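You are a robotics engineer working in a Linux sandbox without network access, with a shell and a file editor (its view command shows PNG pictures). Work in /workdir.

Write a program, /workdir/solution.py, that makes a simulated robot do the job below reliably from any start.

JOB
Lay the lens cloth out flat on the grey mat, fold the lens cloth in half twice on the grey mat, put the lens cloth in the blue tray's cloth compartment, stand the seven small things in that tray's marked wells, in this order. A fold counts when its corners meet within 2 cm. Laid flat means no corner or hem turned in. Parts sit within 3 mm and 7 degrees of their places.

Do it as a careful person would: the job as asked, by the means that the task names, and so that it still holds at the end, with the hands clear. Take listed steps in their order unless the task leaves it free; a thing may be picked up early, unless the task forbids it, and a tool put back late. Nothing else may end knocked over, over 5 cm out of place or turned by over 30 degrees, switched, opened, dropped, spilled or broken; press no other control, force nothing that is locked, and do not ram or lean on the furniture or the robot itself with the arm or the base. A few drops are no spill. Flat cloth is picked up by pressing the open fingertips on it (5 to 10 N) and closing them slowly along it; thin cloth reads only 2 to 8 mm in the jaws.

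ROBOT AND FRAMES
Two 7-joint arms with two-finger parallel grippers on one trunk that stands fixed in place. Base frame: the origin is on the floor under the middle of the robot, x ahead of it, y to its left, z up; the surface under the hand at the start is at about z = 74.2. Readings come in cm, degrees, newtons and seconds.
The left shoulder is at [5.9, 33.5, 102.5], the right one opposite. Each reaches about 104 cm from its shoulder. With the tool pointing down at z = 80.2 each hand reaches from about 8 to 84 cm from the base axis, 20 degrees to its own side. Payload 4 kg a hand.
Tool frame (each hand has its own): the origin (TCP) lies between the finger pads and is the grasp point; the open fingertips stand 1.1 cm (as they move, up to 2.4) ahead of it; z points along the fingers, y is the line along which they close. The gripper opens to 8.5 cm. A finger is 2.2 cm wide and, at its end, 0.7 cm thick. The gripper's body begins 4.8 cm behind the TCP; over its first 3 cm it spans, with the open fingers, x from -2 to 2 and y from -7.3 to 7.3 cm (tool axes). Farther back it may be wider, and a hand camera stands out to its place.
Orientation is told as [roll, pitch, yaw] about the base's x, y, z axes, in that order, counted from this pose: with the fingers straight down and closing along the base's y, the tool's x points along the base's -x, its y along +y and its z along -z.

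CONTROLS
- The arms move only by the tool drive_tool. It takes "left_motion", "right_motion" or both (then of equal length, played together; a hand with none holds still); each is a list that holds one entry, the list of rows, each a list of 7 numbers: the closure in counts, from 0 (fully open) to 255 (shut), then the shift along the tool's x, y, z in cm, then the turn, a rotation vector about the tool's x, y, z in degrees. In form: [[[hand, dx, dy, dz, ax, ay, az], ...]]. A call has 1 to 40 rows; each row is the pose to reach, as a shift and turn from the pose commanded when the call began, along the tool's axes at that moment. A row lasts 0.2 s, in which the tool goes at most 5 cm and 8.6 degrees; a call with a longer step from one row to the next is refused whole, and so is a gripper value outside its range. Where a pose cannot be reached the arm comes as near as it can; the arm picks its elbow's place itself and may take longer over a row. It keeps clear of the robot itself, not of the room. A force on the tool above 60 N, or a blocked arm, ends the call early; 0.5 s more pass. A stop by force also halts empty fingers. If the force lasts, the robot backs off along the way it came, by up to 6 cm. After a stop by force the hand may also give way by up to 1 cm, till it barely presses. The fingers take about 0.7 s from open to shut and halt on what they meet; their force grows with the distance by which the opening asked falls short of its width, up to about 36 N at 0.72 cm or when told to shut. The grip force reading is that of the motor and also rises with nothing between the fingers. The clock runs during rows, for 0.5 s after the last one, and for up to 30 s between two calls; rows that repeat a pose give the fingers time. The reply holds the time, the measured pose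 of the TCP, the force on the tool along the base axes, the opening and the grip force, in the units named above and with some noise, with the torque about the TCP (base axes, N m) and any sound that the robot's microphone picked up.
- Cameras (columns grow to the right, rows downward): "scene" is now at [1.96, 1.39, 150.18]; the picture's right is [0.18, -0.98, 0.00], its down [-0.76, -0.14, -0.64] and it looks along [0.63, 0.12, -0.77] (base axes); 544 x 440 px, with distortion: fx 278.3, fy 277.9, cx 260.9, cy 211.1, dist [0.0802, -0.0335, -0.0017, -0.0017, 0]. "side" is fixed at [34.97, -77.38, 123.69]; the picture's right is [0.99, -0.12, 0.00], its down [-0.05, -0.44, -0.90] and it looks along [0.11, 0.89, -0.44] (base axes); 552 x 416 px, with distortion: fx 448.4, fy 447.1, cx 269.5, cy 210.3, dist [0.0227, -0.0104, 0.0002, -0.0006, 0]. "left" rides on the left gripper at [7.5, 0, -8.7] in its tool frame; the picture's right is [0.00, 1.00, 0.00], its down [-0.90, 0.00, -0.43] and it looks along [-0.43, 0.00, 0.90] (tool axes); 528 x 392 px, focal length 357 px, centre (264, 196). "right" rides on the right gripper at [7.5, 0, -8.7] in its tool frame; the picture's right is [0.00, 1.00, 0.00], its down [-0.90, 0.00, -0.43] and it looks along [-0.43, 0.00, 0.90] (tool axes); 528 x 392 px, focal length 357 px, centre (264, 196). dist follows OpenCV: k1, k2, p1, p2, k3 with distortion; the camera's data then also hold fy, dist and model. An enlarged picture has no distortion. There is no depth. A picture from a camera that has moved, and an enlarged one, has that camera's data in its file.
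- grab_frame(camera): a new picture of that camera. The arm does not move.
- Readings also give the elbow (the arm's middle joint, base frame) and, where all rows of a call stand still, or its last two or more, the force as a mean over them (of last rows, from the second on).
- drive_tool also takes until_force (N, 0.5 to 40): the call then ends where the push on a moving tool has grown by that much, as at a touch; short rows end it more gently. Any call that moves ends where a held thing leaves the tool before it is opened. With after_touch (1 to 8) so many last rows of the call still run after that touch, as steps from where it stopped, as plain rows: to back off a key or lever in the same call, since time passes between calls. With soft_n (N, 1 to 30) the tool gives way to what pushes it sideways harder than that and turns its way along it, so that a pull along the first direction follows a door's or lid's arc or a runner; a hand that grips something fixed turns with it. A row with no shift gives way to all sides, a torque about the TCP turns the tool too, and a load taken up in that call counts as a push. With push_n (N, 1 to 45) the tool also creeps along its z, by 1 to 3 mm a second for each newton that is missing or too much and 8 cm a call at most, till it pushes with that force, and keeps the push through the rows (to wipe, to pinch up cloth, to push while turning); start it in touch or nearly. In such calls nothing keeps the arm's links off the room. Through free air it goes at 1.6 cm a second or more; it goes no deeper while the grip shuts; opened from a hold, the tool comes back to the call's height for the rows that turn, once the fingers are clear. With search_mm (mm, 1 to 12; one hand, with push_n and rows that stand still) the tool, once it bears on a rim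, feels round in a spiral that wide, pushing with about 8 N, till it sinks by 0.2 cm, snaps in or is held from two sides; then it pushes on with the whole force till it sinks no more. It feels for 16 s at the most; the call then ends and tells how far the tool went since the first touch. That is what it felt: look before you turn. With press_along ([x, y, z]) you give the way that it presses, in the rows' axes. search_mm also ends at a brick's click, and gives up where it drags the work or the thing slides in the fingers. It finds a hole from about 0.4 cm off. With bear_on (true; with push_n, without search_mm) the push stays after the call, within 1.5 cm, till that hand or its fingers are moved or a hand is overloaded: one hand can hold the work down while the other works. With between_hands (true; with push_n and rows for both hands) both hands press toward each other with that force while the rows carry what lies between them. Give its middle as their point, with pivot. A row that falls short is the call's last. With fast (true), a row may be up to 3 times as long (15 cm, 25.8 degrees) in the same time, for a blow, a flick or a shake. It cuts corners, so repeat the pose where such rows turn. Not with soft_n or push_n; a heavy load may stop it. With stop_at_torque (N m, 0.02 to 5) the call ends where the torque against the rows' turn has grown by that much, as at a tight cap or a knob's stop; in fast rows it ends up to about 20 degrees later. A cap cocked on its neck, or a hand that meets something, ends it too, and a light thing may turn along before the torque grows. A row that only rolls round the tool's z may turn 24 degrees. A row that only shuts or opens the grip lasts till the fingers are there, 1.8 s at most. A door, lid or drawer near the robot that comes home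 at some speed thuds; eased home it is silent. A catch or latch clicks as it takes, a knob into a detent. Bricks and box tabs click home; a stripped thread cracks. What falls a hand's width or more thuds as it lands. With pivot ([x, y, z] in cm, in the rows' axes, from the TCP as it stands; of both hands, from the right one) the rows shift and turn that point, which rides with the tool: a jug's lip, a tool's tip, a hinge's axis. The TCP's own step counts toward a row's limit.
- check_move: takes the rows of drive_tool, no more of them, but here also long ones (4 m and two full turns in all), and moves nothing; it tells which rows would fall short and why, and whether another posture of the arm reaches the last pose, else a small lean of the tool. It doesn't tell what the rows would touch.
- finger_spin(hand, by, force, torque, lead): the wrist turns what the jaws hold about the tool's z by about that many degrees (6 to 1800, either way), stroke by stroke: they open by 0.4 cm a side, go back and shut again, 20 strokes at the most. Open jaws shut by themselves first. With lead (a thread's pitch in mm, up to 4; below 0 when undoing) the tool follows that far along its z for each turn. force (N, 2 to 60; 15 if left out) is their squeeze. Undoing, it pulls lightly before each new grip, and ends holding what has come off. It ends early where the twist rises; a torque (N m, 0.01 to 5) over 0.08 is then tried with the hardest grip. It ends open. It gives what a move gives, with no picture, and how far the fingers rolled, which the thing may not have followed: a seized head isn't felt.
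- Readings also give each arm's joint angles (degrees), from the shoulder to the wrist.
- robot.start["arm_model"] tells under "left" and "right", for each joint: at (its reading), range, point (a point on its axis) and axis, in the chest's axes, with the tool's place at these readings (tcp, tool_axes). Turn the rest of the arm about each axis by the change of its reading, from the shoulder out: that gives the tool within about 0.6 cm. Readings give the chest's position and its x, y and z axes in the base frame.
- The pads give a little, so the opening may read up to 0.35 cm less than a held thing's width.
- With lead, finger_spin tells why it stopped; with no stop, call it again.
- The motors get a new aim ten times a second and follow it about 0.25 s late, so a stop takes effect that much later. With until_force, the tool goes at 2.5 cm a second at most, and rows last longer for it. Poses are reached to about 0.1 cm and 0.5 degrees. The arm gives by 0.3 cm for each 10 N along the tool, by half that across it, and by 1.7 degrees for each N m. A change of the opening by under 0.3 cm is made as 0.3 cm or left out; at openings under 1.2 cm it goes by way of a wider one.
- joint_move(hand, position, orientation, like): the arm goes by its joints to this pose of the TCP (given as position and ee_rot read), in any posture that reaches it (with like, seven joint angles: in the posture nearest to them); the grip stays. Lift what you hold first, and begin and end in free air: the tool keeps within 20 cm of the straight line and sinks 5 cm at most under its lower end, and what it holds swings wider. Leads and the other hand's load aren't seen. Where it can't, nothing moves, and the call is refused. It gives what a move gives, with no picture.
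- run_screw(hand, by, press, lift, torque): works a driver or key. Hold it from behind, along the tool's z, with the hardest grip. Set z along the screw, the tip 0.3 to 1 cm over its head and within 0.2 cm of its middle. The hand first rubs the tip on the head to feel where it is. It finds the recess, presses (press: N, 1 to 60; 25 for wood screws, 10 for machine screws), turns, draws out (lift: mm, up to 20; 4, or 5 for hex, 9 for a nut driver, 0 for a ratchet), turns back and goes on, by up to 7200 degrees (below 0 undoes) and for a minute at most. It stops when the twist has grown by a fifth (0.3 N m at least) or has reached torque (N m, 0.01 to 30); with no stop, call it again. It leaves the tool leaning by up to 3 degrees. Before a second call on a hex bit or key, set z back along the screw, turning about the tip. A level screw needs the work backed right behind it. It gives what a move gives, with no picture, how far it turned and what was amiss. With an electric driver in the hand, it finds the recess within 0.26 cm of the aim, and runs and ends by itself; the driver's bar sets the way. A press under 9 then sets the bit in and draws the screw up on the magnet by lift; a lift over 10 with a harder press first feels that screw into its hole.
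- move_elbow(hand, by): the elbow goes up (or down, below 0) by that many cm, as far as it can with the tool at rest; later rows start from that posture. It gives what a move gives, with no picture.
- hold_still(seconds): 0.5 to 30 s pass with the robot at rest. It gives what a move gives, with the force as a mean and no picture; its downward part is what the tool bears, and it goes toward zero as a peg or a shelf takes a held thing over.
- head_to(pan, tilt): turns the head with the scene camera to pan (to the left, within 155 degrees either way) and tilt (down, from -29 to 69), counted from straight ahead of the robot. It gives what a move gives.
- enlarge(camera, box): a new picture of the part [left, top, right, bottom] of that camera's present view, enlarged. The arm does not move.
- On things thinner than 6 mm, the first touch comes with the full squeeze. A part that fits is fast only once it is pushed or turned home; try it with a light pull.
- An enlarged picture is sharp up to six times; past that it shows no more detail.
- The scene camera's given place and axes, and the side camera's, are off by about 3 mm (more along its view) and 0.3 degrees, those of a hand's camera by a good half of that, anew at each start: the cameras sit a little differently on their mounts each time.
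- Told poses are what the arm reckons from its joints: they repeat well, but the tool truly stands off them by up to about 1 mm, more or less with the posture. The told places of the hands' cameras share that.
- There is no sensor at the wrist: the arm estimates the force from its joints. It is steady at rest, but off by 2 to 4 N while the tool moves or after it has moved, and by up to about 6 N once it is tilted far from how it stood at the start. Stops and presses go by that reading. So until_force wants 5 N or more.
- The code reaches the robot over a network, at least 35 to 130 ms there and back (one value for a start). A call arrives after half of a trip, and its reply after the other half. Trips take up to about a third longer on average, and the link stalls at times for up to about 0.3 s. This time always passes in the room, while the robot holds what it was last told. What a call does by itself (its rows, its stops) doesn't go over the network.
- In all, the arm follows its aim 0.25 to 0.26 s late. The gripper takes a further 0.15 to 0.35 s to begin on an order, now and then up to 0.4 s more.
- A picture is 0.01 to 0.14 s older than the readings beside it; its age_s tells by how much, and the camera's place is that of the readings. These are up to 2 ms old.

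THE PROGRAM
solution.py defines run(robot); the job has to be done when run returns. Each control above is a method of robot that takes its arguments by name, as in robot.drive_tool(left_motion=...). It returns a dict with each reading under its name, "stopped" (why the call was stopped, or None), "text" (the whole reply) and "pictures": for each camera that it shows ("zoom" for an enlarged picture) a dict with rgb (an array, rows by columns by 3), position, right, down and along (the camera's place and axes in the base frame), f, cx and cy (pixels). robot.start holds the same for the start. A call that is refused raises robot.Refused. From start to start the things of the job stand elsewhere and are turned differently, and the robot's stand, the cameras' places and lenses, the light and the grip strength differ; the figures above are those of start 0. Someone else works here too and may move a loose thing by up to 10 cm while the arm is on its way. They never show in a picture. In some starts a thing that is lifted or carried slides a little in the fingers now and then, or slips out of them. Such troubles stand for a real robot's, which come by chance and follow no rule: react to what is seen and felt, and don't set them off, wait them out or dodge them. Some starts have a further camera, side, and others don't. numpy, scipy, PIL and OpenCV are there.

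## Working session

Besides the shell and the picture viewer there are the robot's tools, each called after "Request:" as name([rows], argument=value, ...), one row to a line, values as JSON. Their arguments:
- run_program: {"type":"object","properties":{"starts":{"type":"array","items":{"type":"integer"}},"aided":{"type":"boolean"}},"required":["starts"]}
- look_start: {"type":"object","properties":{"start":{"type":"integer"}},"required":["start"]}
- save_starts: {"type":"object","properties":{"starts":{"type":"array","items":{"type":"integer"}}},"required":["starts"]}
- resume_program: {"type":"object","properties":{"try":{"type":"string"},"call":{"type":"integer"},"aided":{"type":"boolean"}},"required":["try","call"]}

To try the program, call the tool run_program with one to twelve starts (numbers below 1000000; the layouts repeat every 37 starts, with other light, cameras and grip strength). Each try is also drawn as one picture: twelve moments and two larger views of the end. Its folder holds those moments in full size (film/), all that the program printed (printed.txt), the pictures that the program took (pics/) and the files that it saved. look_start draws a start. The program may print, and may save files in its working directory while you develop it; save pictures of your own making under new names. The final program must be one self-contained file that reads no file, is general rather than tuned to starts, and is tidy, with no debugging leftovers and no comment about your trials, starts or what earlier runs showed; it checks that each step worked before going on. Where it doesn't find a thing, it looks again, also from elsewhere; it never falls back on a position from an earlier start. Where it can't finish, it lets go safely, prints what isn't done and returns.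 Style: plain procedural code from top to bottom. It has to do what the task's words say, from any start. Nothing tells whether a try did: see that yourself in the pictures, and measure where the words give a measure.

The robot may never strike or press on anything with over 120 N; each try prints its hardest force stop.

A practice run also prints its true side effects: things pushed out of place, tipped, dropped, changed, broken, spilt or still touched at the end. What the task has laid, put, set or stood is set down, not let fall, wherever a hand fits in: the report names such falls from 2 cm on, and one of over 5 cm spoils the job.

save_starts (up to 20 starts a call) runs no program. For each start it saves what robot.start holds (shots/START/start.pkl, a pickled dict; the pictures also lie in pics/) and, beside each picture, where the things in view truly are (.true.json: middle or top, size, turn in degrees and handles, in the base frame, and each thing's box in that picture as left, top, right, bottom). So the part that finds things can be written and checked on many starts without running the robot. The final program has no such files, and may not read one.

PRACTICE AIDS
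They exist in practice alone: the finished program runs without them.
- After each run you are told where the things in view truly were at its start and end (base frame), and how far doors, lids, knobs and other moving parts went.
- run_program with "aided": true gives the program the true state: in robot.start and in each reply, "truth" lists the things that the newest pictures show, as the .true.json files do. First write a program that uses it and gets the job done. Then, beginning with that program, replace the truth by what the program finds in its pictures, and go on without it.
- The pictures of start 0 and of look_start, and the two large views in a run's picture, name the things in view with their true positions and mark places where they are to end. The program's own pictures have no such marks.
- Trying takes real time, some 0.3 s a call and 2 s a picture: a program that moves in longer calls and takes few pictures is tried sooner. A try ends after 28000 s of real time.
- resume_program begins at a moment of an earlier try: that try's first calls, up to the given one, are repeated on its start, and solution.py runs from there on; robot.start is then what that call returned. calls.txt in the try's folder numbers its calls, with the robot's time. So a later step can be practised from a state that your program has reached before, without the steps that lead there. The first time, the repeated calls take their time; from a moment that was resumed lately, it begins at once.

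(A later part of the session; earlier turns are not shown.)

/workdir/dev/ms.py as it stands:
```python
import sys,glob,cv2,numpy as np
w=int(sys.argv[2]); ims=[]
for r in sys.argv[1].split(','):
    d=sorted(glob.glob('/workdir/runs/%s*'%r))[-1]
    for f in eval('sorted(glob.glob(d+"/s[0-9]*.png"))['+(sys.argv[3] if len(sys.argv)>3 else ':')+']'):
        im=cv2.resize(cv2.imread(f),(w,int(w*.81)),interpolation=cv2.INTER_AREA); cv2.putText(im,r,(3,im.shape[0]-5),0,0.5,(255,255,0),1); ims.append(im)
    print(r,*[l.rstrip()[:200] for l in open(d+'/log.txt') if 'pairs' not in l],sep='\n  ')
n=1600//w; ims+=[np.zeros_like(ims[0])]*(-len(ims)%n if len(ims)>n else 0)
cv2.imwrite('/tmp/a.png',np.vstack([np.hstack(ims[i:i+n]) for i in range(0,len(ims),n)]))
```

```bash
cd /workdir; cat dev/main.py; cat dev/e49.py; cat dev/ehead.py; cat dev/dbg.py dev/dcloth.py dev/dfold.py dev/b2.py
```

```text
# ---------------------------------------------------------------- the job

def is_in_compartment(cloth):
    return (abs(from_tray(cloth["outline"]) - COMPARTMENT) < 11).all()


def fold_and_stow(cloth, tolerance):
    """Folds the flat cloth twice and puts it in the tray; tells whether it lies there with its corners together."""
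    fold_once(cloth)
    cloth = see_cloth()
    pairs = has_size(cloth, 15, 30) and square_up(cloth)
    cloth = pairs and see_cloth()
    if not cloth or not has_size(cloth, 15, 30) or norm(cloth["middle"] - sum(pairs.values()) / 2) > 9.5:
        return False
    fold_again(cloth, pairs)
    for _ in range(3):
        cloth = see_cloth()
        if not cloth or max(frame_size(cloth)) > 19 or abs(from_bench(cloth["outline"])).max() > MAT_HALF + 1:
            return False
        if not align_corners(cloth, MAT_TOP, tolerance) or not find_tray():
            return False
        carry_to_tray(cloth)
        cloth = see_cloth()
        if cloth and is_in_compartment(cloth):
            return align_corners(cloth, TRAY_FLOOR, tolerance + 0.2)
    return False


def do_job():
    """Gives what could not be done, or None."""
    if not find_bench():
        return "anything, as the grey mat was not found"
    if len(S["hands"]) < 2:
        return "anything, as only one hand reaches the mat"
    if not find_tray():
        return "anything, as the blue tray was not found"
    survey([kind for kind, thing in THINGS.items() for _ in thing["wells"]])
    for tolerance in (1.5, 1.5, 1.6, 1.6, 1.7, 1.8, 1.8):
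        cloth = lay_flat()
        if cloth is None:
            return "laying the lens cloth flat, and all that follows"
        if fold_and_stow(cloth, tolerance):
            missing = stow_things()
            return missing and "standing these in their wells: " + ", ".join(missing)
    return "folding the lens cloth into the tray, and all that follows"


def run(robot):
    begin(robot)
    undone = do_job()
    if "hands" in S:
        park()
    print("Not done: " + undone if undone else "Done.")
def scoop2(hand,edge,inward,opening,thick,bias):
    xy=edge+(opening/2-0.5)*inward
    yaw=min((wrist_yaw(hand,xy,heading(inward)+q) for q in (90,-90)),key=lambda y:abs(swing(hand,xy,y)))
    tilt=lambda g:(math.degrees(thick/(max(g,1.5)+0.7))+bias)*inward
    hover({hand:dict(xy=xy,yaw=yaw,lean=tilt(opening))},opening)
    go(hand,dict(p=vec(xy,MAT_TOP+0.3+tip_ahead(opening)),step=1))
    gaps=vec([opening]*4,np.linspace(opening,1.5,9),[1.5]*3)
    play({hand:[(pos(hand)+vec((opening-g)/2*inward-2.4*np.radians(tilt(g)-tilt(opening)),0),tool_axes(yaw,tilt(g)),g*(k<13)) for k,g in enumerate(gaps)]},push_n=8)
    st("scoop",hand); return pos(hand)[:2]
def run(robot):
    restore(robot); c=tc(False); l=from_bench(c); S["order"]=list(np.argsort(l[:,1])[[1,0,3,2]])
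    cloth=see_cloth(); c=tc(False)[S["order"]][:,:2]
    middle,inward=c.mean(0),left_of(unit(c[:2].mean(0)-c[2:].mean(0)))
    hem,crease=outline_beyond(cloth,middle,-inward),outline_beyond(cloth,middle,inward)
    M=vec((hem+crease)/2,76)
    a=scoop2("right",hem,inward,4.5,0.15,0.5); shot("hem",vec(hem+2*inward,76),5)
    go("right",dict(p=vec(a-2.4*0.5*inward,78.5),lean=32*inward,step=1),rest=1); shot("hem up",vec(hem+2*inward,76),7)
    b=scoop2("left",crease,-inward,4.5,0.15,0.5); shot("crease",M,12)
    P={"right":a-inward,"left":b+inward}; L={"right":25*inward,"left":-25*inward}
    move({h:[dict(p=vec(P[h],z),lean=L[h],step=1.5) for z in (81,94)] for h in HANDS},rest=3); shot("hung",M+9*UP,14); shot("hung",M+9*UP,14,"scene")
    way=toward(S["yaw"]-90); ends={h:P[h]+5*way for h in HANDS}
    move({h:[dict(p=vec(ends[h]-back*way,z),lean=L[h]-sh*15*way,step=2.2) for back,z,sh in ((20,94,0),(19,91,.2),(13,86.5,.5),(7,82,.8),(3,79.2,1),(0,77.6,1))] for h in HANDS}); shot("laid",M,13)
    move({h:[dict(opening=3.0)] for h in HANDS},rest=3)
    move({h:[dict(p=pos(h)-5*axes(h)[:,2],step=1.5),dict(p=pos(h)-5*axes(h)[:,2]+8*UP)] for h in HANDS})
    cloth=see_cloth(); keepim("end",cloth["pic"]); shot("end",M,13)
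def restore(robot):
    begin(robot); note(S["robot"].hold_still(seconds=0.5)); pic=photo("scene"); m=truth("grey mat")[0]
    S.update(mat=vec(m["top"][:2]),yaw=m["yaw"]+90.0,hands=list(HANDS),opening={h:width(h) for h in HANDS})
    S["tray"]=vec(on_bench(-1.5,-32),S["yaw"])
    g=level_grid(S["mat"],18,MAT_TOP,0.5); t=sample(pic,pic["rgb"].astype(np.float32),g).reshape(-1,3); t=t[t[:,0]<1.1*t[:,1]]
    for c in CAMERAS+("side",): S["white"][c]=np.median(t,0)*WHITE_OVER_MAT
    globals()["CAP"]=1e9; S["pics"]={"scene":pic}
def shot(tag,mid,half,cam="side"):
    if cam not in S["pics"]: S["pics"][cam]=photo(cam)
    pts=[vec(mid)+vec(a,b,c) for a in (-half,half) for b in (-half,half) for c in (-half/2,half/2)]
    keepim(tag,_zoom(cam,S["pics"][cam],pts)); tcs(tag+" w %s"%[width(h) for h in HANDS])


import pickle, time, builtins
LOG=open("log.txt","w")
def print(*a):
    builtins.print(*[np.round(x,2) if isinstance(x,(np.ndarray,float)) else x for x in a], file=LOG, flush=True)
def dump(name, obj):
    pickle.dump(obj, open(name + ".pkl", "wb"))
def truth(name):
    return [t for t in S.get("truth",{}).values() if t["name"] == name]
def st(tag, h="left"):
    n=S["now"]; y,l=attitude(h)
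    print(tag, h[0], n["t"], n[h+"_position"], round(y), l.round(), "F", n[h+"_ft_force"], "w", n[h+"_grip_width"], n[h+"_grasp_force"], (n["stopped"] or "")[:90])
class Spy:
    def __init__(s, r): s.r=r; s.start=r.start; s.Refused=r.Refused; s.n=0; S["t0"]=time.time()
    def __getattr__(s, name):
        def call(**k):
            s.n+=1
            r=getattr(s.r,name)(**k)
            ts=r.get("truth") or []
            if ts and name in ("grab_frame","enlarge"):
                old={k:t for k,t in S.get("truth",{}).items() if t["name"] not in {u["name"] for u in ts}}
                S["truth"]={**old,**{(t["name"],i):t for i,t in enumerate(ts)}}
            extra=[x[:200] for x in r["text"].split("\n") if x and not x.startswith(("t:","left","right","chest","head","stopped"))]
            extra=[x for x in extra if not x.startswith("stops so far")]
            if name not in ("grab_frame","enlarge") and (extra or r.get("stopped")) and "as much as was asked" not in (r.get("stopped") or ""): print("    #%d"%s.n, name, (r.get("stopped") or "")[:110], *extra)
            return r
        return call
_begin=begin
def begin(robot): _begin(Spy(robot))
def mark(*a): print("#%d t=%.0f rt=%.0f"%(S["robot"].n,S["now"]["t"],time.time()-S["t0"]),*a)
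def corners():
    return np.array(truth("lens cloth")[0]["own_corners"])[:,:2]
def wait(s):
    return note(S["robot"].hold_still(seconds=s))
class Late(Exception): pass
CAP=1100
def late():
    if time.time()-S["t0"]>CAP: raise Late()
def wrapf(name, after):
    f=globals()[name]
    def g(*a,**k):
        r=f(*a,**k); after(r,*a,**k); return r
    globals()[name]=g
def _seen(c):
    if c is None: mark("no cloth"); return
    t=truth("lens cloth"); S["k"]=S.get("k",0)+1; S["last"]=c
    mark("see",S["k"],"share",c["share"],"size",frame_size(c),"gaps",vec(list(corner_gaps(c).values())),*((t[0]["lies_open"],np.round(from_bench(corners()),1).tolist()) if t else ()))
    S["vc"]=on_bench(0,3 if from_bench(c["middle"])[1]>-20 else -25); g=level_grid(S["vc"],33,MAT_TOP,0.2); S["im"]=sample(c["pic"],c["pic"]["rgb"],g)
    if t:
        for q in corners(): cv2.circle(S["im"],px(q),3,(0,255,0),1)
    cv2.putText(S["im"],"%d #%d %.2f"%(S["k"],S["robot"].n,c["share"]),(3,14),0,0.5,(255,255,0),1); save()
    dump("c%02d"%S["k"],({k:v for k,v in c["pic"].items() if k!="tone"},S["white"]["scene"],S["mat"],S["yaw"],t)); late()
def px(q): return tuple(int(v) for v in ((S["vc"]+33-q)/0.2)[::-1])
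def save(): cv2.imwrite("v%02d.png"%S["k"],S["im"][...,::-1])
wrapf("see_cloth",_seen)
def _pinched(r,plans,*a,**k):
    for h,p in plans.items():
        d=toward(p["yaw"]+90)*2.7; cv2.line(S["im"],px(p["xy"]-d),px(p["xy"]+d),(0,255,255) if h=="left" else (255,255,0),2 if h in r else 1)
        print("   pinch",h,from_bench(p["xy"]),round(p["yaw"]),p["lean"],"cost",round(p.get("cost",0)),"w",width(h),"err",norm(pos(h)[:2]-p["xy"]))
    save()
wrapf("pinch",_pinched)
wrapf("lay_with_two",lambda r,p,*a:print("   two:",*a))
wrapf("drag",lambda r,c,s:print("   drag",from_bench(np.array(c)).round(1).tolist(),np.round(s,1).tolist()))
_lay=lay
def lay(hands,*a):
    print("   lay",[width(h) for h in hands],norm(pos("left")-pos("right"))); _lay(hands,*a)

def spread():
    c=np.array(truth("lens cloth")[0]["own_corners"]); return vec([norm(c[i]-c[j]) for i,j in ((0,1),(1,2),(2,3),(3,0),(0,2),(1,3))])
def hung0():
    p=zoom("scene",S["scene"],[vec(pos(h)[:2]+d,z) for h in HANDS for z in (73,93) for d in (vec(0,8),vec(0,-8))])
    cv2.imwrite("h%02d.png"%S["k"],p["rgb"][...,::-1]); print("   hung",[width(h) for h in HANDS],truth("lens cloth")[0]["own_corners"])
def tc(fresh=True):
    if fresh: photo("scene")
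    return np.array(truth("lens cloth")[0]["own_corners"])
def tcs(tag,fresh=False):
    if not truth("lens cloth") or "order" not in S: return mark(tag)
    c=tc(fresh); l=from_bench(c); o=S["order"]; l0=l[o[0]]
    mark(tag,l0.round(1),str(np.c_[l-l0,c[:,2]-74.3][o].round(1).tolist()).replace(" ",""),"P",round(norm(l[o[0]]-l[o[1]]),1),round(norm(l[o[2]]-l[o[3]]),1),"XY",round(max(norm(a-b) for a in l for b in l),1),"3D",round(max(norm(a-b) for a in c for b in c),1),"top",truth("lens cloth")[0]["top_z"])
def flat_order():
    """B right, T right, B left, T left"""
    l=from_bench(tc(False)); m=l.mean(0)
    S["order"]=[int(np.flatnonzero(((l[:,0]>m[0])==a)&((l[:,1]>m[1])==b))[0]) for b in (False,True) for a in (True,False)]
def keepim(tag,pic,extra=None,pts=()):
    S["ns"]=S.get("ns",0)+1; im=pic["rgb"][...,::-1].copy(); T=truth("lens cloth")
    if T and "order" in S:
        for k,q in enumerate(project(pic,np.array(T[0]["own_corners"])[S["order"]])): cv2.circle(im,tuple(q.round().astype(int).tolist()),3,((0,255,0),(0,255,255),(255,255,0),(255,0,0))[k],1)
    for k,q in enumerate(pts): cv2.drawMarker(im,tuple(project(pic,q).round().astype(int).tolist()),(0,0,255) if k else (255,255,255),cv2.MARKER_CROSS,14,1)
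    cv2.putText(im,"%d %s"%(S["ns"],tag),(3,18),0,0.6,(0,255,255),2); cv2.imwrite("s%02d.png"%S["ns"],im)
    dump("P%02d"%S["ns"],dict(tag=tag,pic={k:v for k,v in pic.items() if k!="tone"},white=np.median((pic["rgb"]/np.maximum(pic["tone"],1e-6))[::9,::9].reshape(-1,3),0),mat=S["mat"],yaw=S["yaw"],true=np.array(T[0]["own_corners"])[S["order"]] if T and "order" in S else None,extra=extra))
def before(name,hook):
    f=globals()[name]
    def g(*a,**k): hook(*a,**k); return f(*a,**k)
    globals()[name]=g
_zoom=zoom
def zoom(camera,pic,points):
    S["z"]=_zoom(camera,pic,points); return S["z"]
def _hems(r,hand,hem,inward):
    print("   hems",hand,r[1]); keepim("hem %s"%r[1].round(2),S["z"],(hem,inward))
wrapf("see_hems",_hems)
def _corner(r,h,c,i):
    tcs("  corner %s"%h[0]+(" top %s tips %s"%(from_bench(r[0]).round(1),[(t-r[0]).round(1).tolist() for t in r[1]]) if r else " NONE"))
    keepim("corner "+h,S["z"],(c,i,0.5),[vec(q,c[2]) for q in [r[0]]+r[1]] if r else ())
wrapf("see_corner",_corner)
wrapf("look_down",lambda r,h,e,w:w@toward(S["yaw"])<0 and keepim("whole",r,(e,w)))
def report(top,tips,goal,spread): print("      goal",from_bench(goal).round(1),"SPREAD",spread)
wrapf("press_and_shut",lambda r,ps:print("   shut",*["%s w %.2f pitch %d"%(h[0],width(h),p["pitch"]) for h,p in ps.items()]) or tcs("  shut",True))
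wrapf("scoop",lambda r,h,*a:print("   scoop w",width(h)))
before("stroke",lambda hs,xy,s,z,*a:print("   stroke",from_bench(xy).round(1),s.round(1),"z",z))
wrapf("brush_out",lambda r,c,k,z:print("   brush",k,z))
wrapf("settle_posture",lambda r,h,*a:print("   settle",h))
before("lay_doubled",lambda *a:tcs("  hung w %s"%[width(h) for h in HANDS],True))
def _flat(c): flat_order(); tcs("FLAT"); keepim("flat",c["pic"])
before("fold_once",_flat)
before("square_up",lambda c:tcs("FOLD1 %s"%frame_size(c).round(1)) or keepim("fold1",c["pic"]))
before("fold_again",lambda c,p:tcs("SQUARED %s"%frame_size(c).round(1)) or keepim("squared",c["pic"],p))
before("align_corners",lambda c,f,t:tcs("%s %s"%("TRAY" if f>MAT_TOP else "FOLD2",frame_size(c).round(1))) or keepim("tray" if f>MAT_TOP else "fold2",c["pic"]))
wrapf("align_corners",lambda r,c,f,t:tcs("ALIGNED %s %s"%("tray" if f>MAT_TOP else "mat",r)))
wrapf("fold_and_stow",lambda r,c,t:tcs("RESULT %s"%r))
CAP=3000
_run=run
def run(robot):
    try: _run(robot)
    except Late: mark("late"); park()
    except Exception:
        import traceback; print(traceback.format_exc())
```

```bash
cd /workdir; cat dev/cloth.py
```

```text
# ---------------------------------------------------------------- the cloth: seeing it

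def cloth_in(pic, grid):
    """The cloth from above: a mask, its points, its outline and its share of the open size; None if unseen."""
    mask = ndimage.binary_fill_holes(largest(sample(pic, pinkness(pic), grid) > 0.5))
    if mask.sum() * CELL ** 2 < 30:
        return None
    edge, points = contour_of(mask)[:, 0], grid[mask][:, :2]
    inner = ndimage.binary_erosion(mask, iterations=2).astype(np.float32)
    light = np.log(sample(pic, pic["tone"].sum(-1), grid) + 0.02)
    light = cv2.GaussianBlur(light * inner, (0, 0), 1.5) / (cv2.GaussianBlur(inner, (0, 0), 1.5) + 1e-6)
    relief = 100 * np.maximum(np.hypot(*np.gradient(light)) / CELL * inner - 0.05, 0)
    return dict(pic=pic, mask=mask, grid=grid, points=points, outline=grid[edge[:, 1], edge[:, 0], :2],
                relief=relief[mask], middle=points.mean(0), share=len(points) * CELL ** 2 / CLOTH_SIDE ** 2)


def contour_of(mask):
    return max(cv2.findContours(mask.astype(np.uint8), cv2.RETR_EXTERNAL, cv2.CHAIN_APPROX_NONE)[0], key=len)


def see_cloth():
    """Clears the view and looks for the cloth from the head."""
    park()
    grid = level_grid(on_bench(5, 0), 65, MAT_TOP, 0.5)
    for aim in ((0, 8), (0, 40), (0, -30), (30, 0)):
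        turn_head(on_bench(*aim))
        mask = largest(sample(S["scene"], pinkness(S["scene"]), grid) > 0.5)
        if mask.sum() > 200:
            low, high = grid[mask].min(0) - 3, grid[mask].max(0) + 3
            pic = zoom("scene", S["scene"], [vec(x, y, MAT_TOP) for x in (low[0], high[0]) for y in (low[1], high[1])])
            return cloth_in(pic, level_grid((low + high) / 2, max(high - low) / 2 + 1, MAT_TOP + 0.2, CELL))
    return None


def cloth_tips(cloth):
    """Tips of the outline: their place, the direction into the cloth, their angle and how creased they look."""
    outline, points, tips = cloth["outline"], cloth["points"], []
    near = [points[np.linalg.norm(points - p, axis=1) < 4.5] for p in outline]
    angles = np.array([len(n) for n in near]) * CELL ** 2 / (math.pi * 4.5 ** 2) * 360
    for k in np.argsort(angles):
        if angles[k] < 140 and all(norm(outline[k] - t["p"]) > 6 for t in tips):
            creased = cloth["relief"][np.linalg.norm(points - outline[k], axis=1) < 8].mean()
            tips.append(dict(p=outline[k], inward=unit(near[k].mean(0) - outline[k]), angle=angles[k], creased=creased))
    return tips


def frame_round(cloth):
    """The corners of the least rectangle round the cloth, keyed by their signs along the bench's x and y."""
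    corners = cv2.boxPoints(cv2.minAreaRect(cloth["outline"].astype(np.float32))).astype(float)
    local = from_bench(corners)
    local -= local.mean(0)
    first = np.argmax(local.sum(1))
    order = np.argsort([(heading(q) - heading(local[first]) + 1) % 360 for q in local])
    return dict(zip(((1, 1), (-1, 1), (-1, -1), (1, -1)), corners[order]))


def corner_gaps(cloth):
    return {k: np.linalg.norm(cloth["outline"] - c, axis=1).min() for k, c in frame_round(cloth).items()}


def frame_size(cloth):
    c = frame_round(cloth)
    return vec(norm(c[1, 1] - c[-1, 1]), norm(c[1, 1] - c[1, -1]))


def side_middle(frame, side):
    return np.mean([c for k, c in frame.items() if np.dot(k, side) > 0], axis=0)


def side_flaws(cloth, side):
    """How creased the cloth looks along one side, and how much is missing at that side's corners."""
    frame = frame_round(cloth)
    middle = side_middle(frame, side)
    strip = (middle - cloth["points"]) @ unit(middle - cloth["middle"]) < 6
    return cloth["relief"][strip].mean() + sum(gap for k, gap in corner_gaps(cloth).items() if np.dot(k, side) > 0)


def is_flat(cloth):
    return cloth["share"] > 0.945 and min(frame_size(cloth)) > 29.1 and max(corner_gaps(cloth).values()) < 1.3


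# ---------------------------------------------------------------- the cloth: handling it

def press_height(opening, lean):
    """The TCP's height when the fingertips rest on the cloth."""
    a = math.radians(norm(lean))
    return MAT_TOP + 0.13 + tip_ahead(opening) * math.cos(a) + 1.0 * math.sin(a)


def corner_pose(spot, lean, opening):
    """The TCP's place when the lower corners of the leaning fingertips touch the cloth at spot."""
    a = math.radians(norm(lean))
    return vec(spot + (1.05 * math.cos(a) - tip_ahead(opening) * math.sin(a)) * unit(lean), press_height(opening, lean))


def plan_pinch(hand, xy, closing, partner=None, turn=0.0, aside=0.0):
    """A pose to pinch at xy, closing near the given heading, with the wrist tilted aside from the partner hand."""
    p, plans = vec(xy, 76.5), []
    for off in (0, 15, -15, 30, -30, 45, -45, 60, -60, 75, -75, 90):
        for flip in (0, 180):
            yaw = wrist_yaw(hand, p, closing + off - 90 + flip)
            wanted = aside and aside * toward(yaw) @ unit(partner - xy)
            leans = [a * toward(yaw) for a in sorted(range(-40, 41, 2), key=lambda a: abs(a - wanted))]
            lean = next((a for a in leans if not overreach(hand, p + 2 * UP, a)), None)
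            if lean is None or abs(swing(hand, p, yaw)) > WRIST_SWING:
                continue
            cost = abs(off) + 1.5 * norm(lean - wanted * toward(yaw)) + aside + max(abs(swing(hand, p, yaw + turn)) - 135, 0)
            cost += 200 * max(1 - gripper_gap(p, tool_axes(yaw, lean), PINCH_OPENING, obstacles()), 0)
            cost += 100 * max(-21.3 - from_bench(xy)[0], 0)
            if partner is not None and toward(yaw) @ unit(partner - xy) < -0.3:
                cost += 30 + 10 * max(27 - norm(partner - xy), 0)
            plans.append(dict(xy=xy, yaw=yaw, lean=lean, cost=cost))
    return min(plans, key=lambda plan: plan["cost"], default=dict(cost=1e4))


def hover(plans, opening):
    """Brings the hands from above to just over their planned places."""
    move({h: [dict(p=vec(pos(h)[:2], max(pos(h)[2], 92))),
              dict(p=vec(plan["xy"], 92), yaw=plan["yaw"], lean=plan["lean"], opening=opening)]
          for h, plan in plans.items()})
    move({h: [dict(p=vec(plan["xy"], 78.5), lean=plan["lean"])] for h, plan in plans.items()}, rest=1)


def pinch(plans, opening=PINCH_OPENING):
    """Presses the open fingertips on the cloth, shuts them and lifts a little; tells which hands hold it."""
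    hover(plans, opening)
    move({h: [dict(p=vec(plan["xy"], press_height(opening, plan["lean"]) + 0.1), step=1)] for h, plan in plans.items()})
    play({h: [(pos(h), axes(h), g) for g in (opening,) * 4 + (0,)] for h in plans}, push_n=8)
    move({h: [dict(p=pos(h) + 3 * UP, step=1.5)] for h in plans}, rest=2)
    return holding(plans)


def holding(hands):
    return [h for h in hands if width(h) > 0.06]


def let_go(hands):
    """Lowers the hands to the mat, opens them and lifts them clear."""
    move({h: [dict(p=vec(pos(h)[:2], 77.5), step=2)] for h in hands})
    move({h: [dict(opening=4)] for h in hands}, rest=3)
    move({h: [dict(p=pos(h) + 10 * UP, step=3)] for h in hands})


def easy_yaw(hand, p, yaw):
    """The nearest yaw that the wrist can keep at p."""
    turned = swing(hand, p, yaw)
    return yaw - turned + np.clip(turned, -WRIST_SWING, WRIST_SWING)


def lay(ends, way, path):
    """Lays the hanging cloth down along way; path holds (distance short of each hand's end, height) pairs."""
    def stop(h, back, z):
        p = vec(ends[h] - back * way, z)
        return dict(p=p, step=2.5, lean=(0, 0), yaw=easy_yaw(h, p, attitude(h)[0]))

    move({h: [stop(h, *path[0])] for h in ends}, rest=3)
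    move({h: [stop(h, *point) for point in path[1:]] for h in ends})
    let_go(ends)


def lay_with_one(hand):
    """Lifts the cloth right off the bench with one hand and draws it out slantwise over the mat."""
    here = from_bench(pos(hand))
    stops = [vec(on_bench(here[0] + 2, here[1] - 4 * np.sign(here[1])), 88), vec(on_bench(0.7 * here[0], 0), 106)]
    go(hand, *[dict(p=p, step=3, lean=(0, 0), yaw=easy_yaw(hand, p, attitude(hand)[0])) for p in stops])
    way = toward(S["yaw"] + 50)
    lay({hand: S["mat"] + 17 * way}, way, ((42, 118), (40, 110), (31, 99), (19, 88), (8, 80), (0, 77.5)))
    return -way


def lay_with_two(plans, turn, way, end):
    """Lifts the cloth by two pinches, swings them square to the bench, stretches it and lays it down."""
    middle, line = (pos("left") + pos("right"))[:2] / 2, (pos("left") - pos("right"))[:2]
    span, across = norm(line) - 1, toward(S["yaw"] + 90)
    routes = {h: [] for h in HANDS}
    for t in np.linspace(0, 1, 6):
        for h in HANDS:
            xy = middle + t * (S["mat"] - middle) + SIDE[h] * span / 2 * toward(heading(line) + t * turn)
            p = vec(xy, 97 + 11 * min(2 * t, 1))
            routes[h].append(dict(p=p, step=3, lean=(0, 0), yaw=easy_yaw(h, p, plans[h]["yaw"] + t * turn)))
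    move(routes, rest=2)
    if len(holding(HANDS)) == 2:
        move({h: [dict(p=vec(S["mat"] + SIDE[h] * min(span + 12, 35) / 2 * across, 108), step=0.5)] for h in HANDS},
             until_force=5)
        span = norm(pos("left") - pos("right")) - 0.6
    ends = {h: on_bench(way * end, SIDE[h] * min(span, 32) / 2) for h in HANDS}
    lay(ends, way * toward(S["yaw"]), ((38, 105), (36, 100), (27, 92), (16, 84), (7, 79), (0, 77.5)))
    return -way * toward(S["yaw"])


def plan_press(hand, xy, partner, shift):
    """A pose to press shut fingertips on the cloth at xy and to draw them along by shift."""
    places = [vec(xy, 76.7), vec(xy + shift, 76.7)]

    def cost(yaw):
        gap = min(gripper_gap(p, tool_axes(yaw, lean_to_reach(hand, p)), 0, obstacles()) for p in places)
        turned = max(abs(swing(hand, p, yaw)) for p in places)
        return abs(wrap(yaw - heading(partner - xy))) + 200 * max(1 - gap, 0) + 9 * max(turned - 150, 0)

    yaw = min((wrist_yaw(hand, places[0], heading(partner - xy) + off) for off in range(-90, 91, 30)), key=cost)
    lean = max((lean_to_reach(hand, p + 2 * UP) for p in places), key=norm)
    return dict(xy=xy - 2.4 * np.radians(lean), yaw=yaw, lean=lean, shift=shift, cost=cost(yaw) + 2 * norm(lean))


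def drag(spots, shifts):
    """Presses both hands' shut fingertips on the cloth and draws it along the mat."""
    options = [{h: plan_press(h, spots[k], spots[1 - k], shifts[k]) for k, h in enumerate(pair)}
               for pair in (HANDS, HANDS[::-1])]
    plans = min(options, key=lambda plans: sum(p["cost"] for p in plans.values()) + 30 * max(21 - arms_apart(plans), 0))
    hover(plans, 0)
    for h in HANDS:
        go(h, dict(p=pos(h) - 4 * UP, step=0.5), until_force=5)
    move({h: [dict(p=pos(h) - 0.1 * UP), dict(p=pos(h) + vec(plan["shift"], -0.1), step=1)] for h, plan in plans.items()})
    move({h: [dict(p=pos(h) + 10 * UP)] for h in HANDS})


def slide(hand, p, shift, speed):
    """Sets the hand down at p from just above it, draws it along by shift and lifts it a little."""
    end = p + vec(shift, 0)
    go(hand, dict(p=p + 0.6 * UP, step=1), dict(p=p, step=0.3), dict(p=p), dict(p=end, step=speed), dict(p=end),
       dict(p=end + 2 * UP, step=1))


def stroke(hands, xy, shift, z, speed=0.6):
    """Draws the shut fingertips of the handier hand from xy by shift, at the height z."""
    plans = {h: plan_press(h, xy, xy + toward(bearing(h, xy) - 90 * SIDE[h]), shift) for h in hands}
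    hand = min(hands, key=lambda h: plans[h]["cost"] + norm(xy - SHOULDER[h][:2]) / 2)
    plan = plans[hand]
    p = vec(plan["xy"], z + np.abs(tool_axes(plan["yaw"], plan["lean"])[2]) @ (1.0, 0.65, tip_ahead(0)))
    rise(hand, 88)
    go(hand, dict(p=vec(p[:2], 88), yaw=plan["yaw"], lean=plan["lean"], opening=0), dict(p=p + 2 * UP, step=3), rest=1)
    slide(hand, p, shift, speed)
    rise(hand, 88)


def brush_out(cloth, key, height):
    """Brushes outward just over a corner, which turns back what lies folded on top there."""
    corner = frame_round(cloth)[key]
    gap = corner - cloth["outline"][np.argmin(np.linalg.norm(cloth["outline"] - corner, axis=1))]
    way = unit(unit(gap) + unit(corner - cloth["middle"]))
    stroke(HANDS, corner - 2 * gap - 2.5 * way, 2 * gap + 3 * way, MAT_TOP + height, 1.2)


def drag_side(cloth, side, least):
    """Draws one side (a sign along the bench's x or y) outward to its place on the mat, and by least at any rate."""
    frame = frame_round(cloth)
    keys = [k for k in frame if np.dot(k, side) > 0]
    spots = [spot_inside(cloth, frame[k], 1.2) for k in keys]
    out = np.mean([from_bench(frame[k]) @ side for k in keys])
    reach = min(max(CLOTH_SIDE / 2, out + least), MAT_HALF + (2 if side[0] else 1))
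    goals = [on_bench(*(reach * vec(side) + (CLOTH_SIDE / 2 + 0.2) * (vec(k) - side))) for k in keys]
    shifts = [goal - frame[k] for k, goal in zip(keys, goals)]
    line = unit(spots[0] - spots[1])
    sideways = (shifts[0] + shifts[1]) / 2 @ line
    drag(spots, [s - (sideways - np.clip(sideways, -0.3 * least, 0.3 * least)) * line for s in shifts])


def spot_inside(cloth, corner, margin):
    """The point nearest to corner that lies that far inside the outline."""
    inner = cloth["grid"][ndimage.distance_transform_edt(cloth["mask"]) * CELL > margin][:, :2]
    return inner[np.argmin(np.linalg.norm(inner - corner, axis=1))]


# ---------------------------------------------------------------- the cloth: laying it out flat

def times_held(held, xy):
    """In how many rounds on end the part of the cloth at xy was pinched; held lists places and counts."""
    return max([times for place, times in held if norm(place - xy) < 9], default=0)


def plan_two(cloth, trailing, attempt, held):
    """The best two tips to take, one of them on the side that trailed: the ends of a hem if one shows."""
    pairs, options = list(itertools.permutations(cloth_tips(cloth), 2)), []
    last = (cloth["outline"] @ trailing).max()
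    widest = max(pairs, key=lambda pair: norm(pair[0]["p"] - pair[1]["p"]), default=())
    diagonal = [t["p"] for t in widest if norm(widest[0]["p"] - widest[1]["p"]) > 34]
    for a, b in pairs:
        line = a["p"] - b["p"]
        length, turn = norm(line), wrap(S["yaw"] + 90 - heading(line))
        behind = sorted(last - t["p"] @ trailing for t in (a, b))
        if length < 20 or abs(turn) > 105 or behind[0] > (5 if cloth["share"] < 0.6 else 40):
            continue
        body = left_of(unit(line)) * np.sign((cloth["middle"] - a["p"]) @ left_of(line))
        hem = ((cloth["outline"] - a["p"]) @ body).min() > (-5 if diagonal else -3.3) and length < 33.5
        grips = {}
        for h, tip in (("left", a), ("right", b)):
            xy = tip["p"] + (3.1, 3.7, 2.7)[attempt % 3] * tip["inward"]
            closing = heading(body) + (0, 0, 90)[attempt % 3] + (0 if hem else 45)
            apex = all(norm(tip["p"] - p) > 9 for p in diagonal) if diagonal else last - tip["p"] @ trailing < 5
            if hem and apex and (0.36 if diagonal else 0.42) < cloth["share"] < 0.58 and tip["angle"] > 68 and length > 23.5:
                xy, closing = xy + 5 * tip["inward"], heading(tip["inward"]) + 90
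            elif hem and cloth["share"] > 0.6 and (length < 27.5 or tip["creased"] > 4):
                xy = xy + 2 * body
            grips[h] = (xy, closing)
        for aside in (0, 20):
            plans = {h: plan_pinch(h, *grips[h], grips[OTHER[h]][0], turn, aside) for h in HANDS}
            cost = sum(plan["cost"] for plan in plans.values()) / 8
            if cost < 30 and arms_apart(plans) > 16.5 and norm(grips["left"][0] - grips["right"][0]) > 14:
                cost += sum(t["angle"] / 25 + min(t["creased"], 12) / 2 for t in (a, b)) + abs(turn) / 20
                cost += sum(6 * max(times_held(held, t["p"]) - 1, 0) for t in (a, b))
                cost += behind[0] / 2 + behind[1] / 4 + (1.5 * abs(length - 30) - 25 if hem else abs(length - 33))
                way = -1 if hem and toward(heading(body) + turn) @ toward(S["yaw"]) > 0 else 1
                end = 17 if hem else np.clip(60 - norm(S["mat"]), 4, 12)
                options.append(dict(plans=plans, turn=turn, way=way, end=end, cost=cost))
                break
    return min(options, key=lambda option: option["cost"], default=None)


def plan_one(cloth, pull, attempt):
    """A hand and a pinch near the end of the cloth that lies farthest along pull."""
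    options = []
    for tip in cloth_tips(cloth):
        for inset in (3.2, 4.5, 6.5):
            xy = tip["p"] + (inset + attempt % 3 * 0.6) * tip["inward"]
            for h in S["hands"]:
                plan = plan_pinch(h, xy, heading(tip["inward"]) + (45, -45, 90)[attempt % 3])
                cost = plan["cost"] / 8 + inset - (tip["p"] - cloth["middle"]) @ pull + tip["angle"] / 20
                options.append((cost + norm(xy - SHOULDER[h][:2]) / 10, h, plan))
    return min(options, key=lambda option: option[0])[1:]


def is_in_place(cloth):
    frame = frame_round(cloth)
    turn = wrap(heading(frame[1, 1] - frame[-1, 1]) - S["yaw"])
    return abs(turn) < 6 and abs(from_bench(np.array(list(frame.values())))).max() < MAT_HALF - 0.8


def best_drag(cloth, tried, ahead):
    """The side to draw outward, and how far: away from what is tucked in, or to bring a flat cloth into place."""
    short, off, options = CLOTH_SIDE - 0.3 - frame_size(cloth), from_bench(cloth["middle"]), []
    for side in ((1, 0), (-1, 0), (0, 1), (0, -1)):
        missing, flaws = max(np.abs(side) @ short, 0), side_flaws(cloth, -vec(side))
        if is_flat(cloth):
            options.append((-off @ side, side, 1.0))
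        elif side not in tried and (missing > 0.5 or max(corner_gaps(cloth).values()) > 1.3 and flaws > 2.5):
            if missing < 2 or flaws > 2.5 or side[0] * ahead > 0 or side[1]:
                options.append((2 * missing + min(flaws, 6) / 2 + 2 * side[0] * ahead, side, 2 * missing + 3))
    return max(options)[1:] if options else None


def smooth_out(cloth, trailing):
    """Brushes out the corners of a nearly open cloth, and draws it along, which rolls out what is tucked under it."""
    tried, brushed, ahead = [], [], trailing @ toward(S["yaw"])
    for _ in range(11):
        if is_flat(cloth) and is_in_place(cloth):
            break
        before, pull, gaps = cloth["share"], best_drag(cloth, tried, ahead), corner_gaps(cloth)
        ears = [k for k in gaps if 1.3 <= gaps[k] < 7 and brushed.count(k) < (1 if pull else 2)]
        if ears and not ahead and min(frame_size(cloth)) > 29 or ears and not pull:
            brushed.append(max(ears, key=gaps.get))
            brush_out(cloth, brushed[-1], 0.42 - 0.13 * brushed.count(brushed[-1]))
        elif pull:
            drag_side(cloth, vec(pull[0]), pull[1])
            tried, ahead = tried + [pull[0]], ahead * (not pull[0][0])
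        else:
            break
        cloth = see_cloth()
        if cloth is None or cloth["share"] < 0.68:
            break
        if cloth["share"] > before + 0.015:
            tried = tried[-1:]
    return cloth


def lay_flat():
    """Works the cloth open until it lies flat and square on the mat; gives its last view, or None."""
    best, attempt, missed, held, trailing = 0.0, 0, False, [], toward(S["yaw"] + 155)
    for turn in range(24):
        cloth = see_cloth()
        if cloth and cloth["share"] > 0.68 and max(frame_size(cloth)) < 33 and not missed:
            cloth = smooth_out(cloth, trailing)
        if cloth is None or is_flat(cloth) and is_in_place(cloth):
            return cloth
        attempt, best = (0, cloth["share"]) if cloth["share"] > best + 0.02 else (attempt + 1, best)
        aside = from_bench(cloth["middle"])[1]
        two = abs(aside) < 15 and (turn or cloth["share"] > 0.33) and plan_two(cloth, trailing, attempt, held)
        pull = unit(S["mat"] - cloth["middle"]) if aside > 15 else toward(S["yaw"] + 135) if aside < -15 else trailing
        plans = two["plans"] if two else dict([plan_one(cloth, pull, attempt)])
        missed = len(pinch(plans)) < len(plans)
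        if missed:
            let_go(plans)
        else:
            trailing = lay_with_two(plans, two["turn"], two["way"], two["end"]) if two else lay_with_one(*plans)
        held = [(pos(h)[:2], times_held(held, plan["xy"]) + 1) for h, plan in plans.items()]
    return None
```

```bash
cd /workdir; cat dev/l.sh; sh dev/l.sh; nproc; ls runs | tail -5
```

```text
d=$(ls -d /workdir/runs/* | tail -${1:-1}); for x in $d; do echo $x; grep -v " see " $x/log.txt | sed -E 's/ t=[0-9]+ rt=/ /; s/ 3D [0-9.]+//; s/ P [0-9.]+ [0-9.]+//' | cut -c1-200; cat $x/printed.txt | tail -5; done; python3 /workdir/dev/ms.py $(basename $x) ${2:-400} > /dev/null
/workdir/runs/072_start40
   settle right
scoop r 287.1 [41.11, -4.43, 76.67] -90 [4. 0.] F [-6.2, -0.3, 7.4] w 0.61 3.9 
#13 73 hem w [2.96, 0.61] [-13.3 -12.8] [[0.0,0.0,0.0],[0.0,-0.7,0.0],[0.3,28.4,0.0],[-0.1,27.5,0.0]] XY 29.1 top 76.8
#15 89 hem up w [2.96, 0.36] [-13.3 -12.8] [[0.0,0.0,0.0],[0.1,-0.7,0.0],[0.3,28.2,0.0],[-0.2,27.3,0.0]] XY 28.9 top 77.4
scoop l 303.1 [49.94, -4.8, 76.68] -270 [-4. -0.] F [4.6, -0.7, 6.5] w 0.21 32.7 
#20 165 crease w [0.21, 0.36] [-12.9 -12.7] [[0.0,0.0,0.0],[0.1,-0.8,0.0],[-0.1,28.1,0.0],[-0.6,27.2,0.0]] XY 28.9 top 77.4
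#22 193 hung w [0.21, 0.36] [-13.8  -3.1] [[0.0,0.0,7.9],[0.1,-0.4,7.6],[0.0,7.0,7.6],[0.3,8.1,8.3]] XY 8.5 top 93.2
#23 195 hung w [0.21, 0.36] [-13.8  -3.1] [[0.0,0.0,7.9],[0.2,-0.3,7.6],[0.0,7.1,7.6],[0.3,8.1,8.3]] XY 8.4 top 93.2
#25 234 laid w [0.21, 0.36] [-13.1   3.3] [[0.0,0.0,0.0],[0.0,0.3,0.0],[0.4,7.2,0.0],[-0.1,6.6,0.0]] XY 7.2 top 77.4
#31 261 end w [3.0, 3.04] [-13.1   3.3] [[0.0,0.0,0.0],[0.0,0.3,0.0],[0.4,7.3,0.0],[-0.1,6.7,0.2]] XY 7.3 top 77.1
2
071_start392
071_start393
071_start394
071_start395
072_start40
```

```bash
cd /workdir; cat dev/e48.py; cat dev/ms.py; grep -n "TRAY_FLOOR\|COMPARTMENT\|def in_tray\|def from_tray\|def rise\|def turned\|def obstacles" dev/*.py | grep -v "_071\|/e[0-9]" | head -20; grep -h "ALIGNED mat True\|TRAY\|scoop" runs/071_start3*/log.txt | sed -E 's/ t=[0-9]+ rt=/ /; s/ 3D [0-9.]+//; s/ P [0-9.]+ [0-9.]+//' | cut -c1-170
```

```text
def run(robot):
    begin(robot); note(S["robot"].hold_still(seconds=0.5)); pic=photo("scene"); m=truth("grey mat")[0]
    S.update(mat=vec(m["top"][:2]),yaw=m["yaw"]+90.0,hands=list(HANDS),opening={h:width(h) for h in HANDS})
    S["tray"]=vec(on_bench(-1.5,-32),S["yaw"])
    g=level_grid(S["mat"],18,MAT_TOP,0.5); t=sample(pic,pic["rgb"].astype(np.float32),g).reshape(-1,3); t=t[t[:,0]<1.1*t[:,1]]
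    for c in CAMERAS+("side",): S["white"][c]=np.median(t,0)*WHITE_OVER_MAT
    c=tc(); l=from_bench(c); S["order"]=list(np.argsort(l[:,1])[[1,0,3,2]]); globals()["fold_once"]=lambda c:None
    globals()["CAP"]=1e9
    fold_and_stow(None,9); park()
import sys,glob,cv2,numpy as np
w=int(sys.argv[2]); ims=[]
for r in sys.argv[1].split(','):
    d=sorted(glob.glob('/workdir/runs/%s*'%r))[-1]
    for f in eval('sorted(glob.glob(d+"/s[0-9]*.png"))['+(sys.argv[3] if len(sys.argv)>3 else ':')+']'):
        im=cv2.resize(cv2.imread(f),(w,int(w*.81)),interpolation=cv2.INTER_AREA); cv2.putText(im,r,(3,im.shape[0]-5),0,0.5,(255,255,0),1); ims.append(im)
    print(r,*[l.rstrip()[:200] for l in open(d+'/log.txt') if 'pairs' not in l],sep='\n  ')
n=1600//w; ims+=[np.zeros_like(ims[0])]*(-len(ims)%n if len(ims)>n else 0)
cv2.imwrite('/tmp/a.png',np.vstack([np.hstack(ims[i:i+n]) for i in range(0,len(ims),n)]))
dev/fold.py:280:    goal = in_tray(*COMPARTMENT) - 1.4 * left_of(way)
dev/fold_041.py:97:              key=lambda y: max(abs(swing(hand, xy, y)), abs(swing(hand, in_tray(*COMPARTMENT), y + turn))))
dev/fold_041.py:112:    goal, yaw, start = in_tray(*COMPARTMENT), attitude(hand)[0], pos(hand)[:2]
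dev/fold_060.py:63:              key=lambda y: max(abs(swing(hand, xy, y)), abs(swing(hand, in_tray(*COMPARTMENT), y + turn))))
dev/fold_060.py:78:    goal, yaw, start = in_tray(*COMPARTMENT), attitude(hand)[0], pos(hand)[:2]
dev/fold_067.py:159:    goal = in_tray(*COMPARTMENT) - 2.2 * left_of(way)
dev/fold_069.py:195:    goal = in_tray(*COMPARTMENT) - 1.4 * left_of(way)
dev/fold_old.py:116:    goal = in_tray(*COMPARTMENT) + 1.3 * left_of(way)
dev/main.py:6:    return (abs(from_tray(cloth["outline"]) - COMPARTMENT) < 11).all()
dev/main.py:27:            return align_corners(cloth, TRAY_FLOOR, tolerance + 0.2)
dev/s4.py:2:COMPARTMENT=(-5.2,0)
dev/s4.py:3:def in_tray(x,y): return S["tray"]+x*toward(S["tray_yaw"])+y*toward(S["tray_yaw"]+90)
dev/s5.py:3:COMPARTMENT=(-5.2,0)
dev/s5.py:4:def in_tray(x,y): return S["tray"]+x*toward(S["tray_yaw"])+y*toward(S["tray_yaw"]+90)
dev/see.py:6:TRAY_FLOOR = 74.4
dev/see.py:9:COMPARTMENT = (-5.2, 0.0)
dev/see.py:37:def in_tray(x, y):
dev/see.py:41:def from_tray(p):
dev/see.py:52:    return np.where((abs(q) > TRAY_HALF).any(-1), z, np.where(q[..., 0] > 4.6, BLOCK_TOP, TRAY_FLOOR + 0.7))
dev/see.py:89:def turned(yaw):
#184 1098 ALIGNED mat True [-7.9  7.2] [[0.0,0.0,0.0],[-0.4,-0.7,0.0],[-0.4,0.3,0.2],[-0.2,0.6,0.3]] XY 1.3 top 76.9
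   scoop w 0.53
#200 1227 TRAY [15.4 15.2] [-13.6 -25.8] [[0.0,0.0,0.3],[-0.2,0.6,0.2],[-0.9,-0.3,0.6],[-1.0,-0.9,0.5]] XY 1.7 top 78.1
#138 766 ALIGNED mat True [-12.2   7.1] [[0.0,0.0,0.0],[0.6,-0.5,0.0],[-2.3,0.4,0.4],[-2.2,0.5,0.4]] XY 3.0 top 77.4
   scoop w 0.36
#155 928 TRAY [16.4 15.2] [-11.9 -25.7] [[0.0,0.0,0.3],[0.2,1.6,0.2],[-2.0,1.1,0.7],[-1.9,0.0,0.4]] XY 2.6 top 79.5
#242 1344 ALIGNED mat True [-3.   7.3] [[0.0,0.0,0.2],[0.8,-0.4,0.0],[-0.5,0.2,0.8],[-0.2,-0.6,1.2]] XY 1.4 top 77.3
   scoop w 1.32
#259 1474 TRAY [15.8 15.7] [-14.  -24.9] [[0.0,0.0,0.5],[0.8,0.1,0.2],[-0.1,-0.4,1.2],[-0.3,-1.8,0.9]] XY 2.2 top 77.6
#198 1226 ALIGNED mat True [-2.6  7.8] [[0.0,0.0,0.0],[0.1,-0.5,-0.1],[-1.1,0.7,0.2],[-0.3,0.9,0.5]] XY 1.7 top 76.7
   scoop w 0.75
#215 1345 TRAY [15.4 16. ] [-12.8 -25.6] [[0.0,0.0,0.2],[0.3,-0.8,0.2],[-0.6,1.6,0.3],[-1.1,-0.2,0.7]] XY 2.6 top 78.3
#273 1584 ALIGNED mat True [-8.5  7. ] [[0.0,0.0,0.6],[0.0,-0.5,0.0],[-0.3,0.4,0.8],[0.7,0.8,0.3]] XY 1.5 top 76.4
   scoop w 0.63
#290 1695 TRAY [15.4 14.4] [-13.8 -27. ] [[0.0,0.0,0.9],[-0.0,0.4,0.2],[-0.3,0.2,1.2],[0.9,0.7,0.6]] XY 1.3 top 79.3
#297 1784 ALIGNED mat True [-1.2  7.7] [[0.0,0.0,0.0],[-0.6,-0.7,0.0],[-2.0,1.1,0.0],[-2.0,0.7,0.9]] XY 2.3 top 76.7
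   scoop w 0.23
#314 1907 TRAY [16.6 15.8] [-13.3 -24.1] [[0.0,0.0,0.3],[-0.2,0.1,0.2],[-1.2,-0.1,0.2],[-2.1,-2.4,1.4]] XY 3.2 top 78.3
#168 950 ALIGNED mat True [-7.8  7.5] [[0.0,0.0,0.0],[1.3,-0.3,0.0],[-0.2,0.1,0.0],[0.5,0.3,0.1]] XY 1.6 top 77.1
   scoop w 0.72
#185 1085 TRAY [15.5 14.9] [-13.  -26.4] [[0.0,0.0,0.2],[-0.5,-1.0,0.2],[-0.3,-0.4,0.5],[0.7,-4.4,0.5]] XY 4.5 top 78.4
#349 1950 ALIGNED mat True [-8.9  6.7] [[0.0,0.0,0.0],[2.1,-1.3,0.0],[0.2,1.0,0.2],[-0.3,0.8,0.2]] XY 3.2 top 76.7
   scoop w 0.36
#366 2091 TRAY [14.1 15.3] [-14.6 -27.5] [[0.0,0.0,0.2],[1.4,-1.7,0.2],[0.2,0.5,0.5],[0.1,0.5,0.6]] XY 2.6 top 78.7
#374 2171 ALIGNED mat True [-14.1   7.2] [[0.0,0.0,0.5],[-0.2,-1.0,0.0],[0.2,0.3,0.6],[0.2,0.3,0.8]] XY 1.4 top 76.8
   scoop w 0.76
#390 2333 TRAY [15.6 15.5] [-13.9 -25.6] [[0.0,0.0,0.7],[-0.2,-1.0,0.2],[0.2,0.2,0.9],[0.0,-1.2,1.1]] XY 1.4 top 78.7
```

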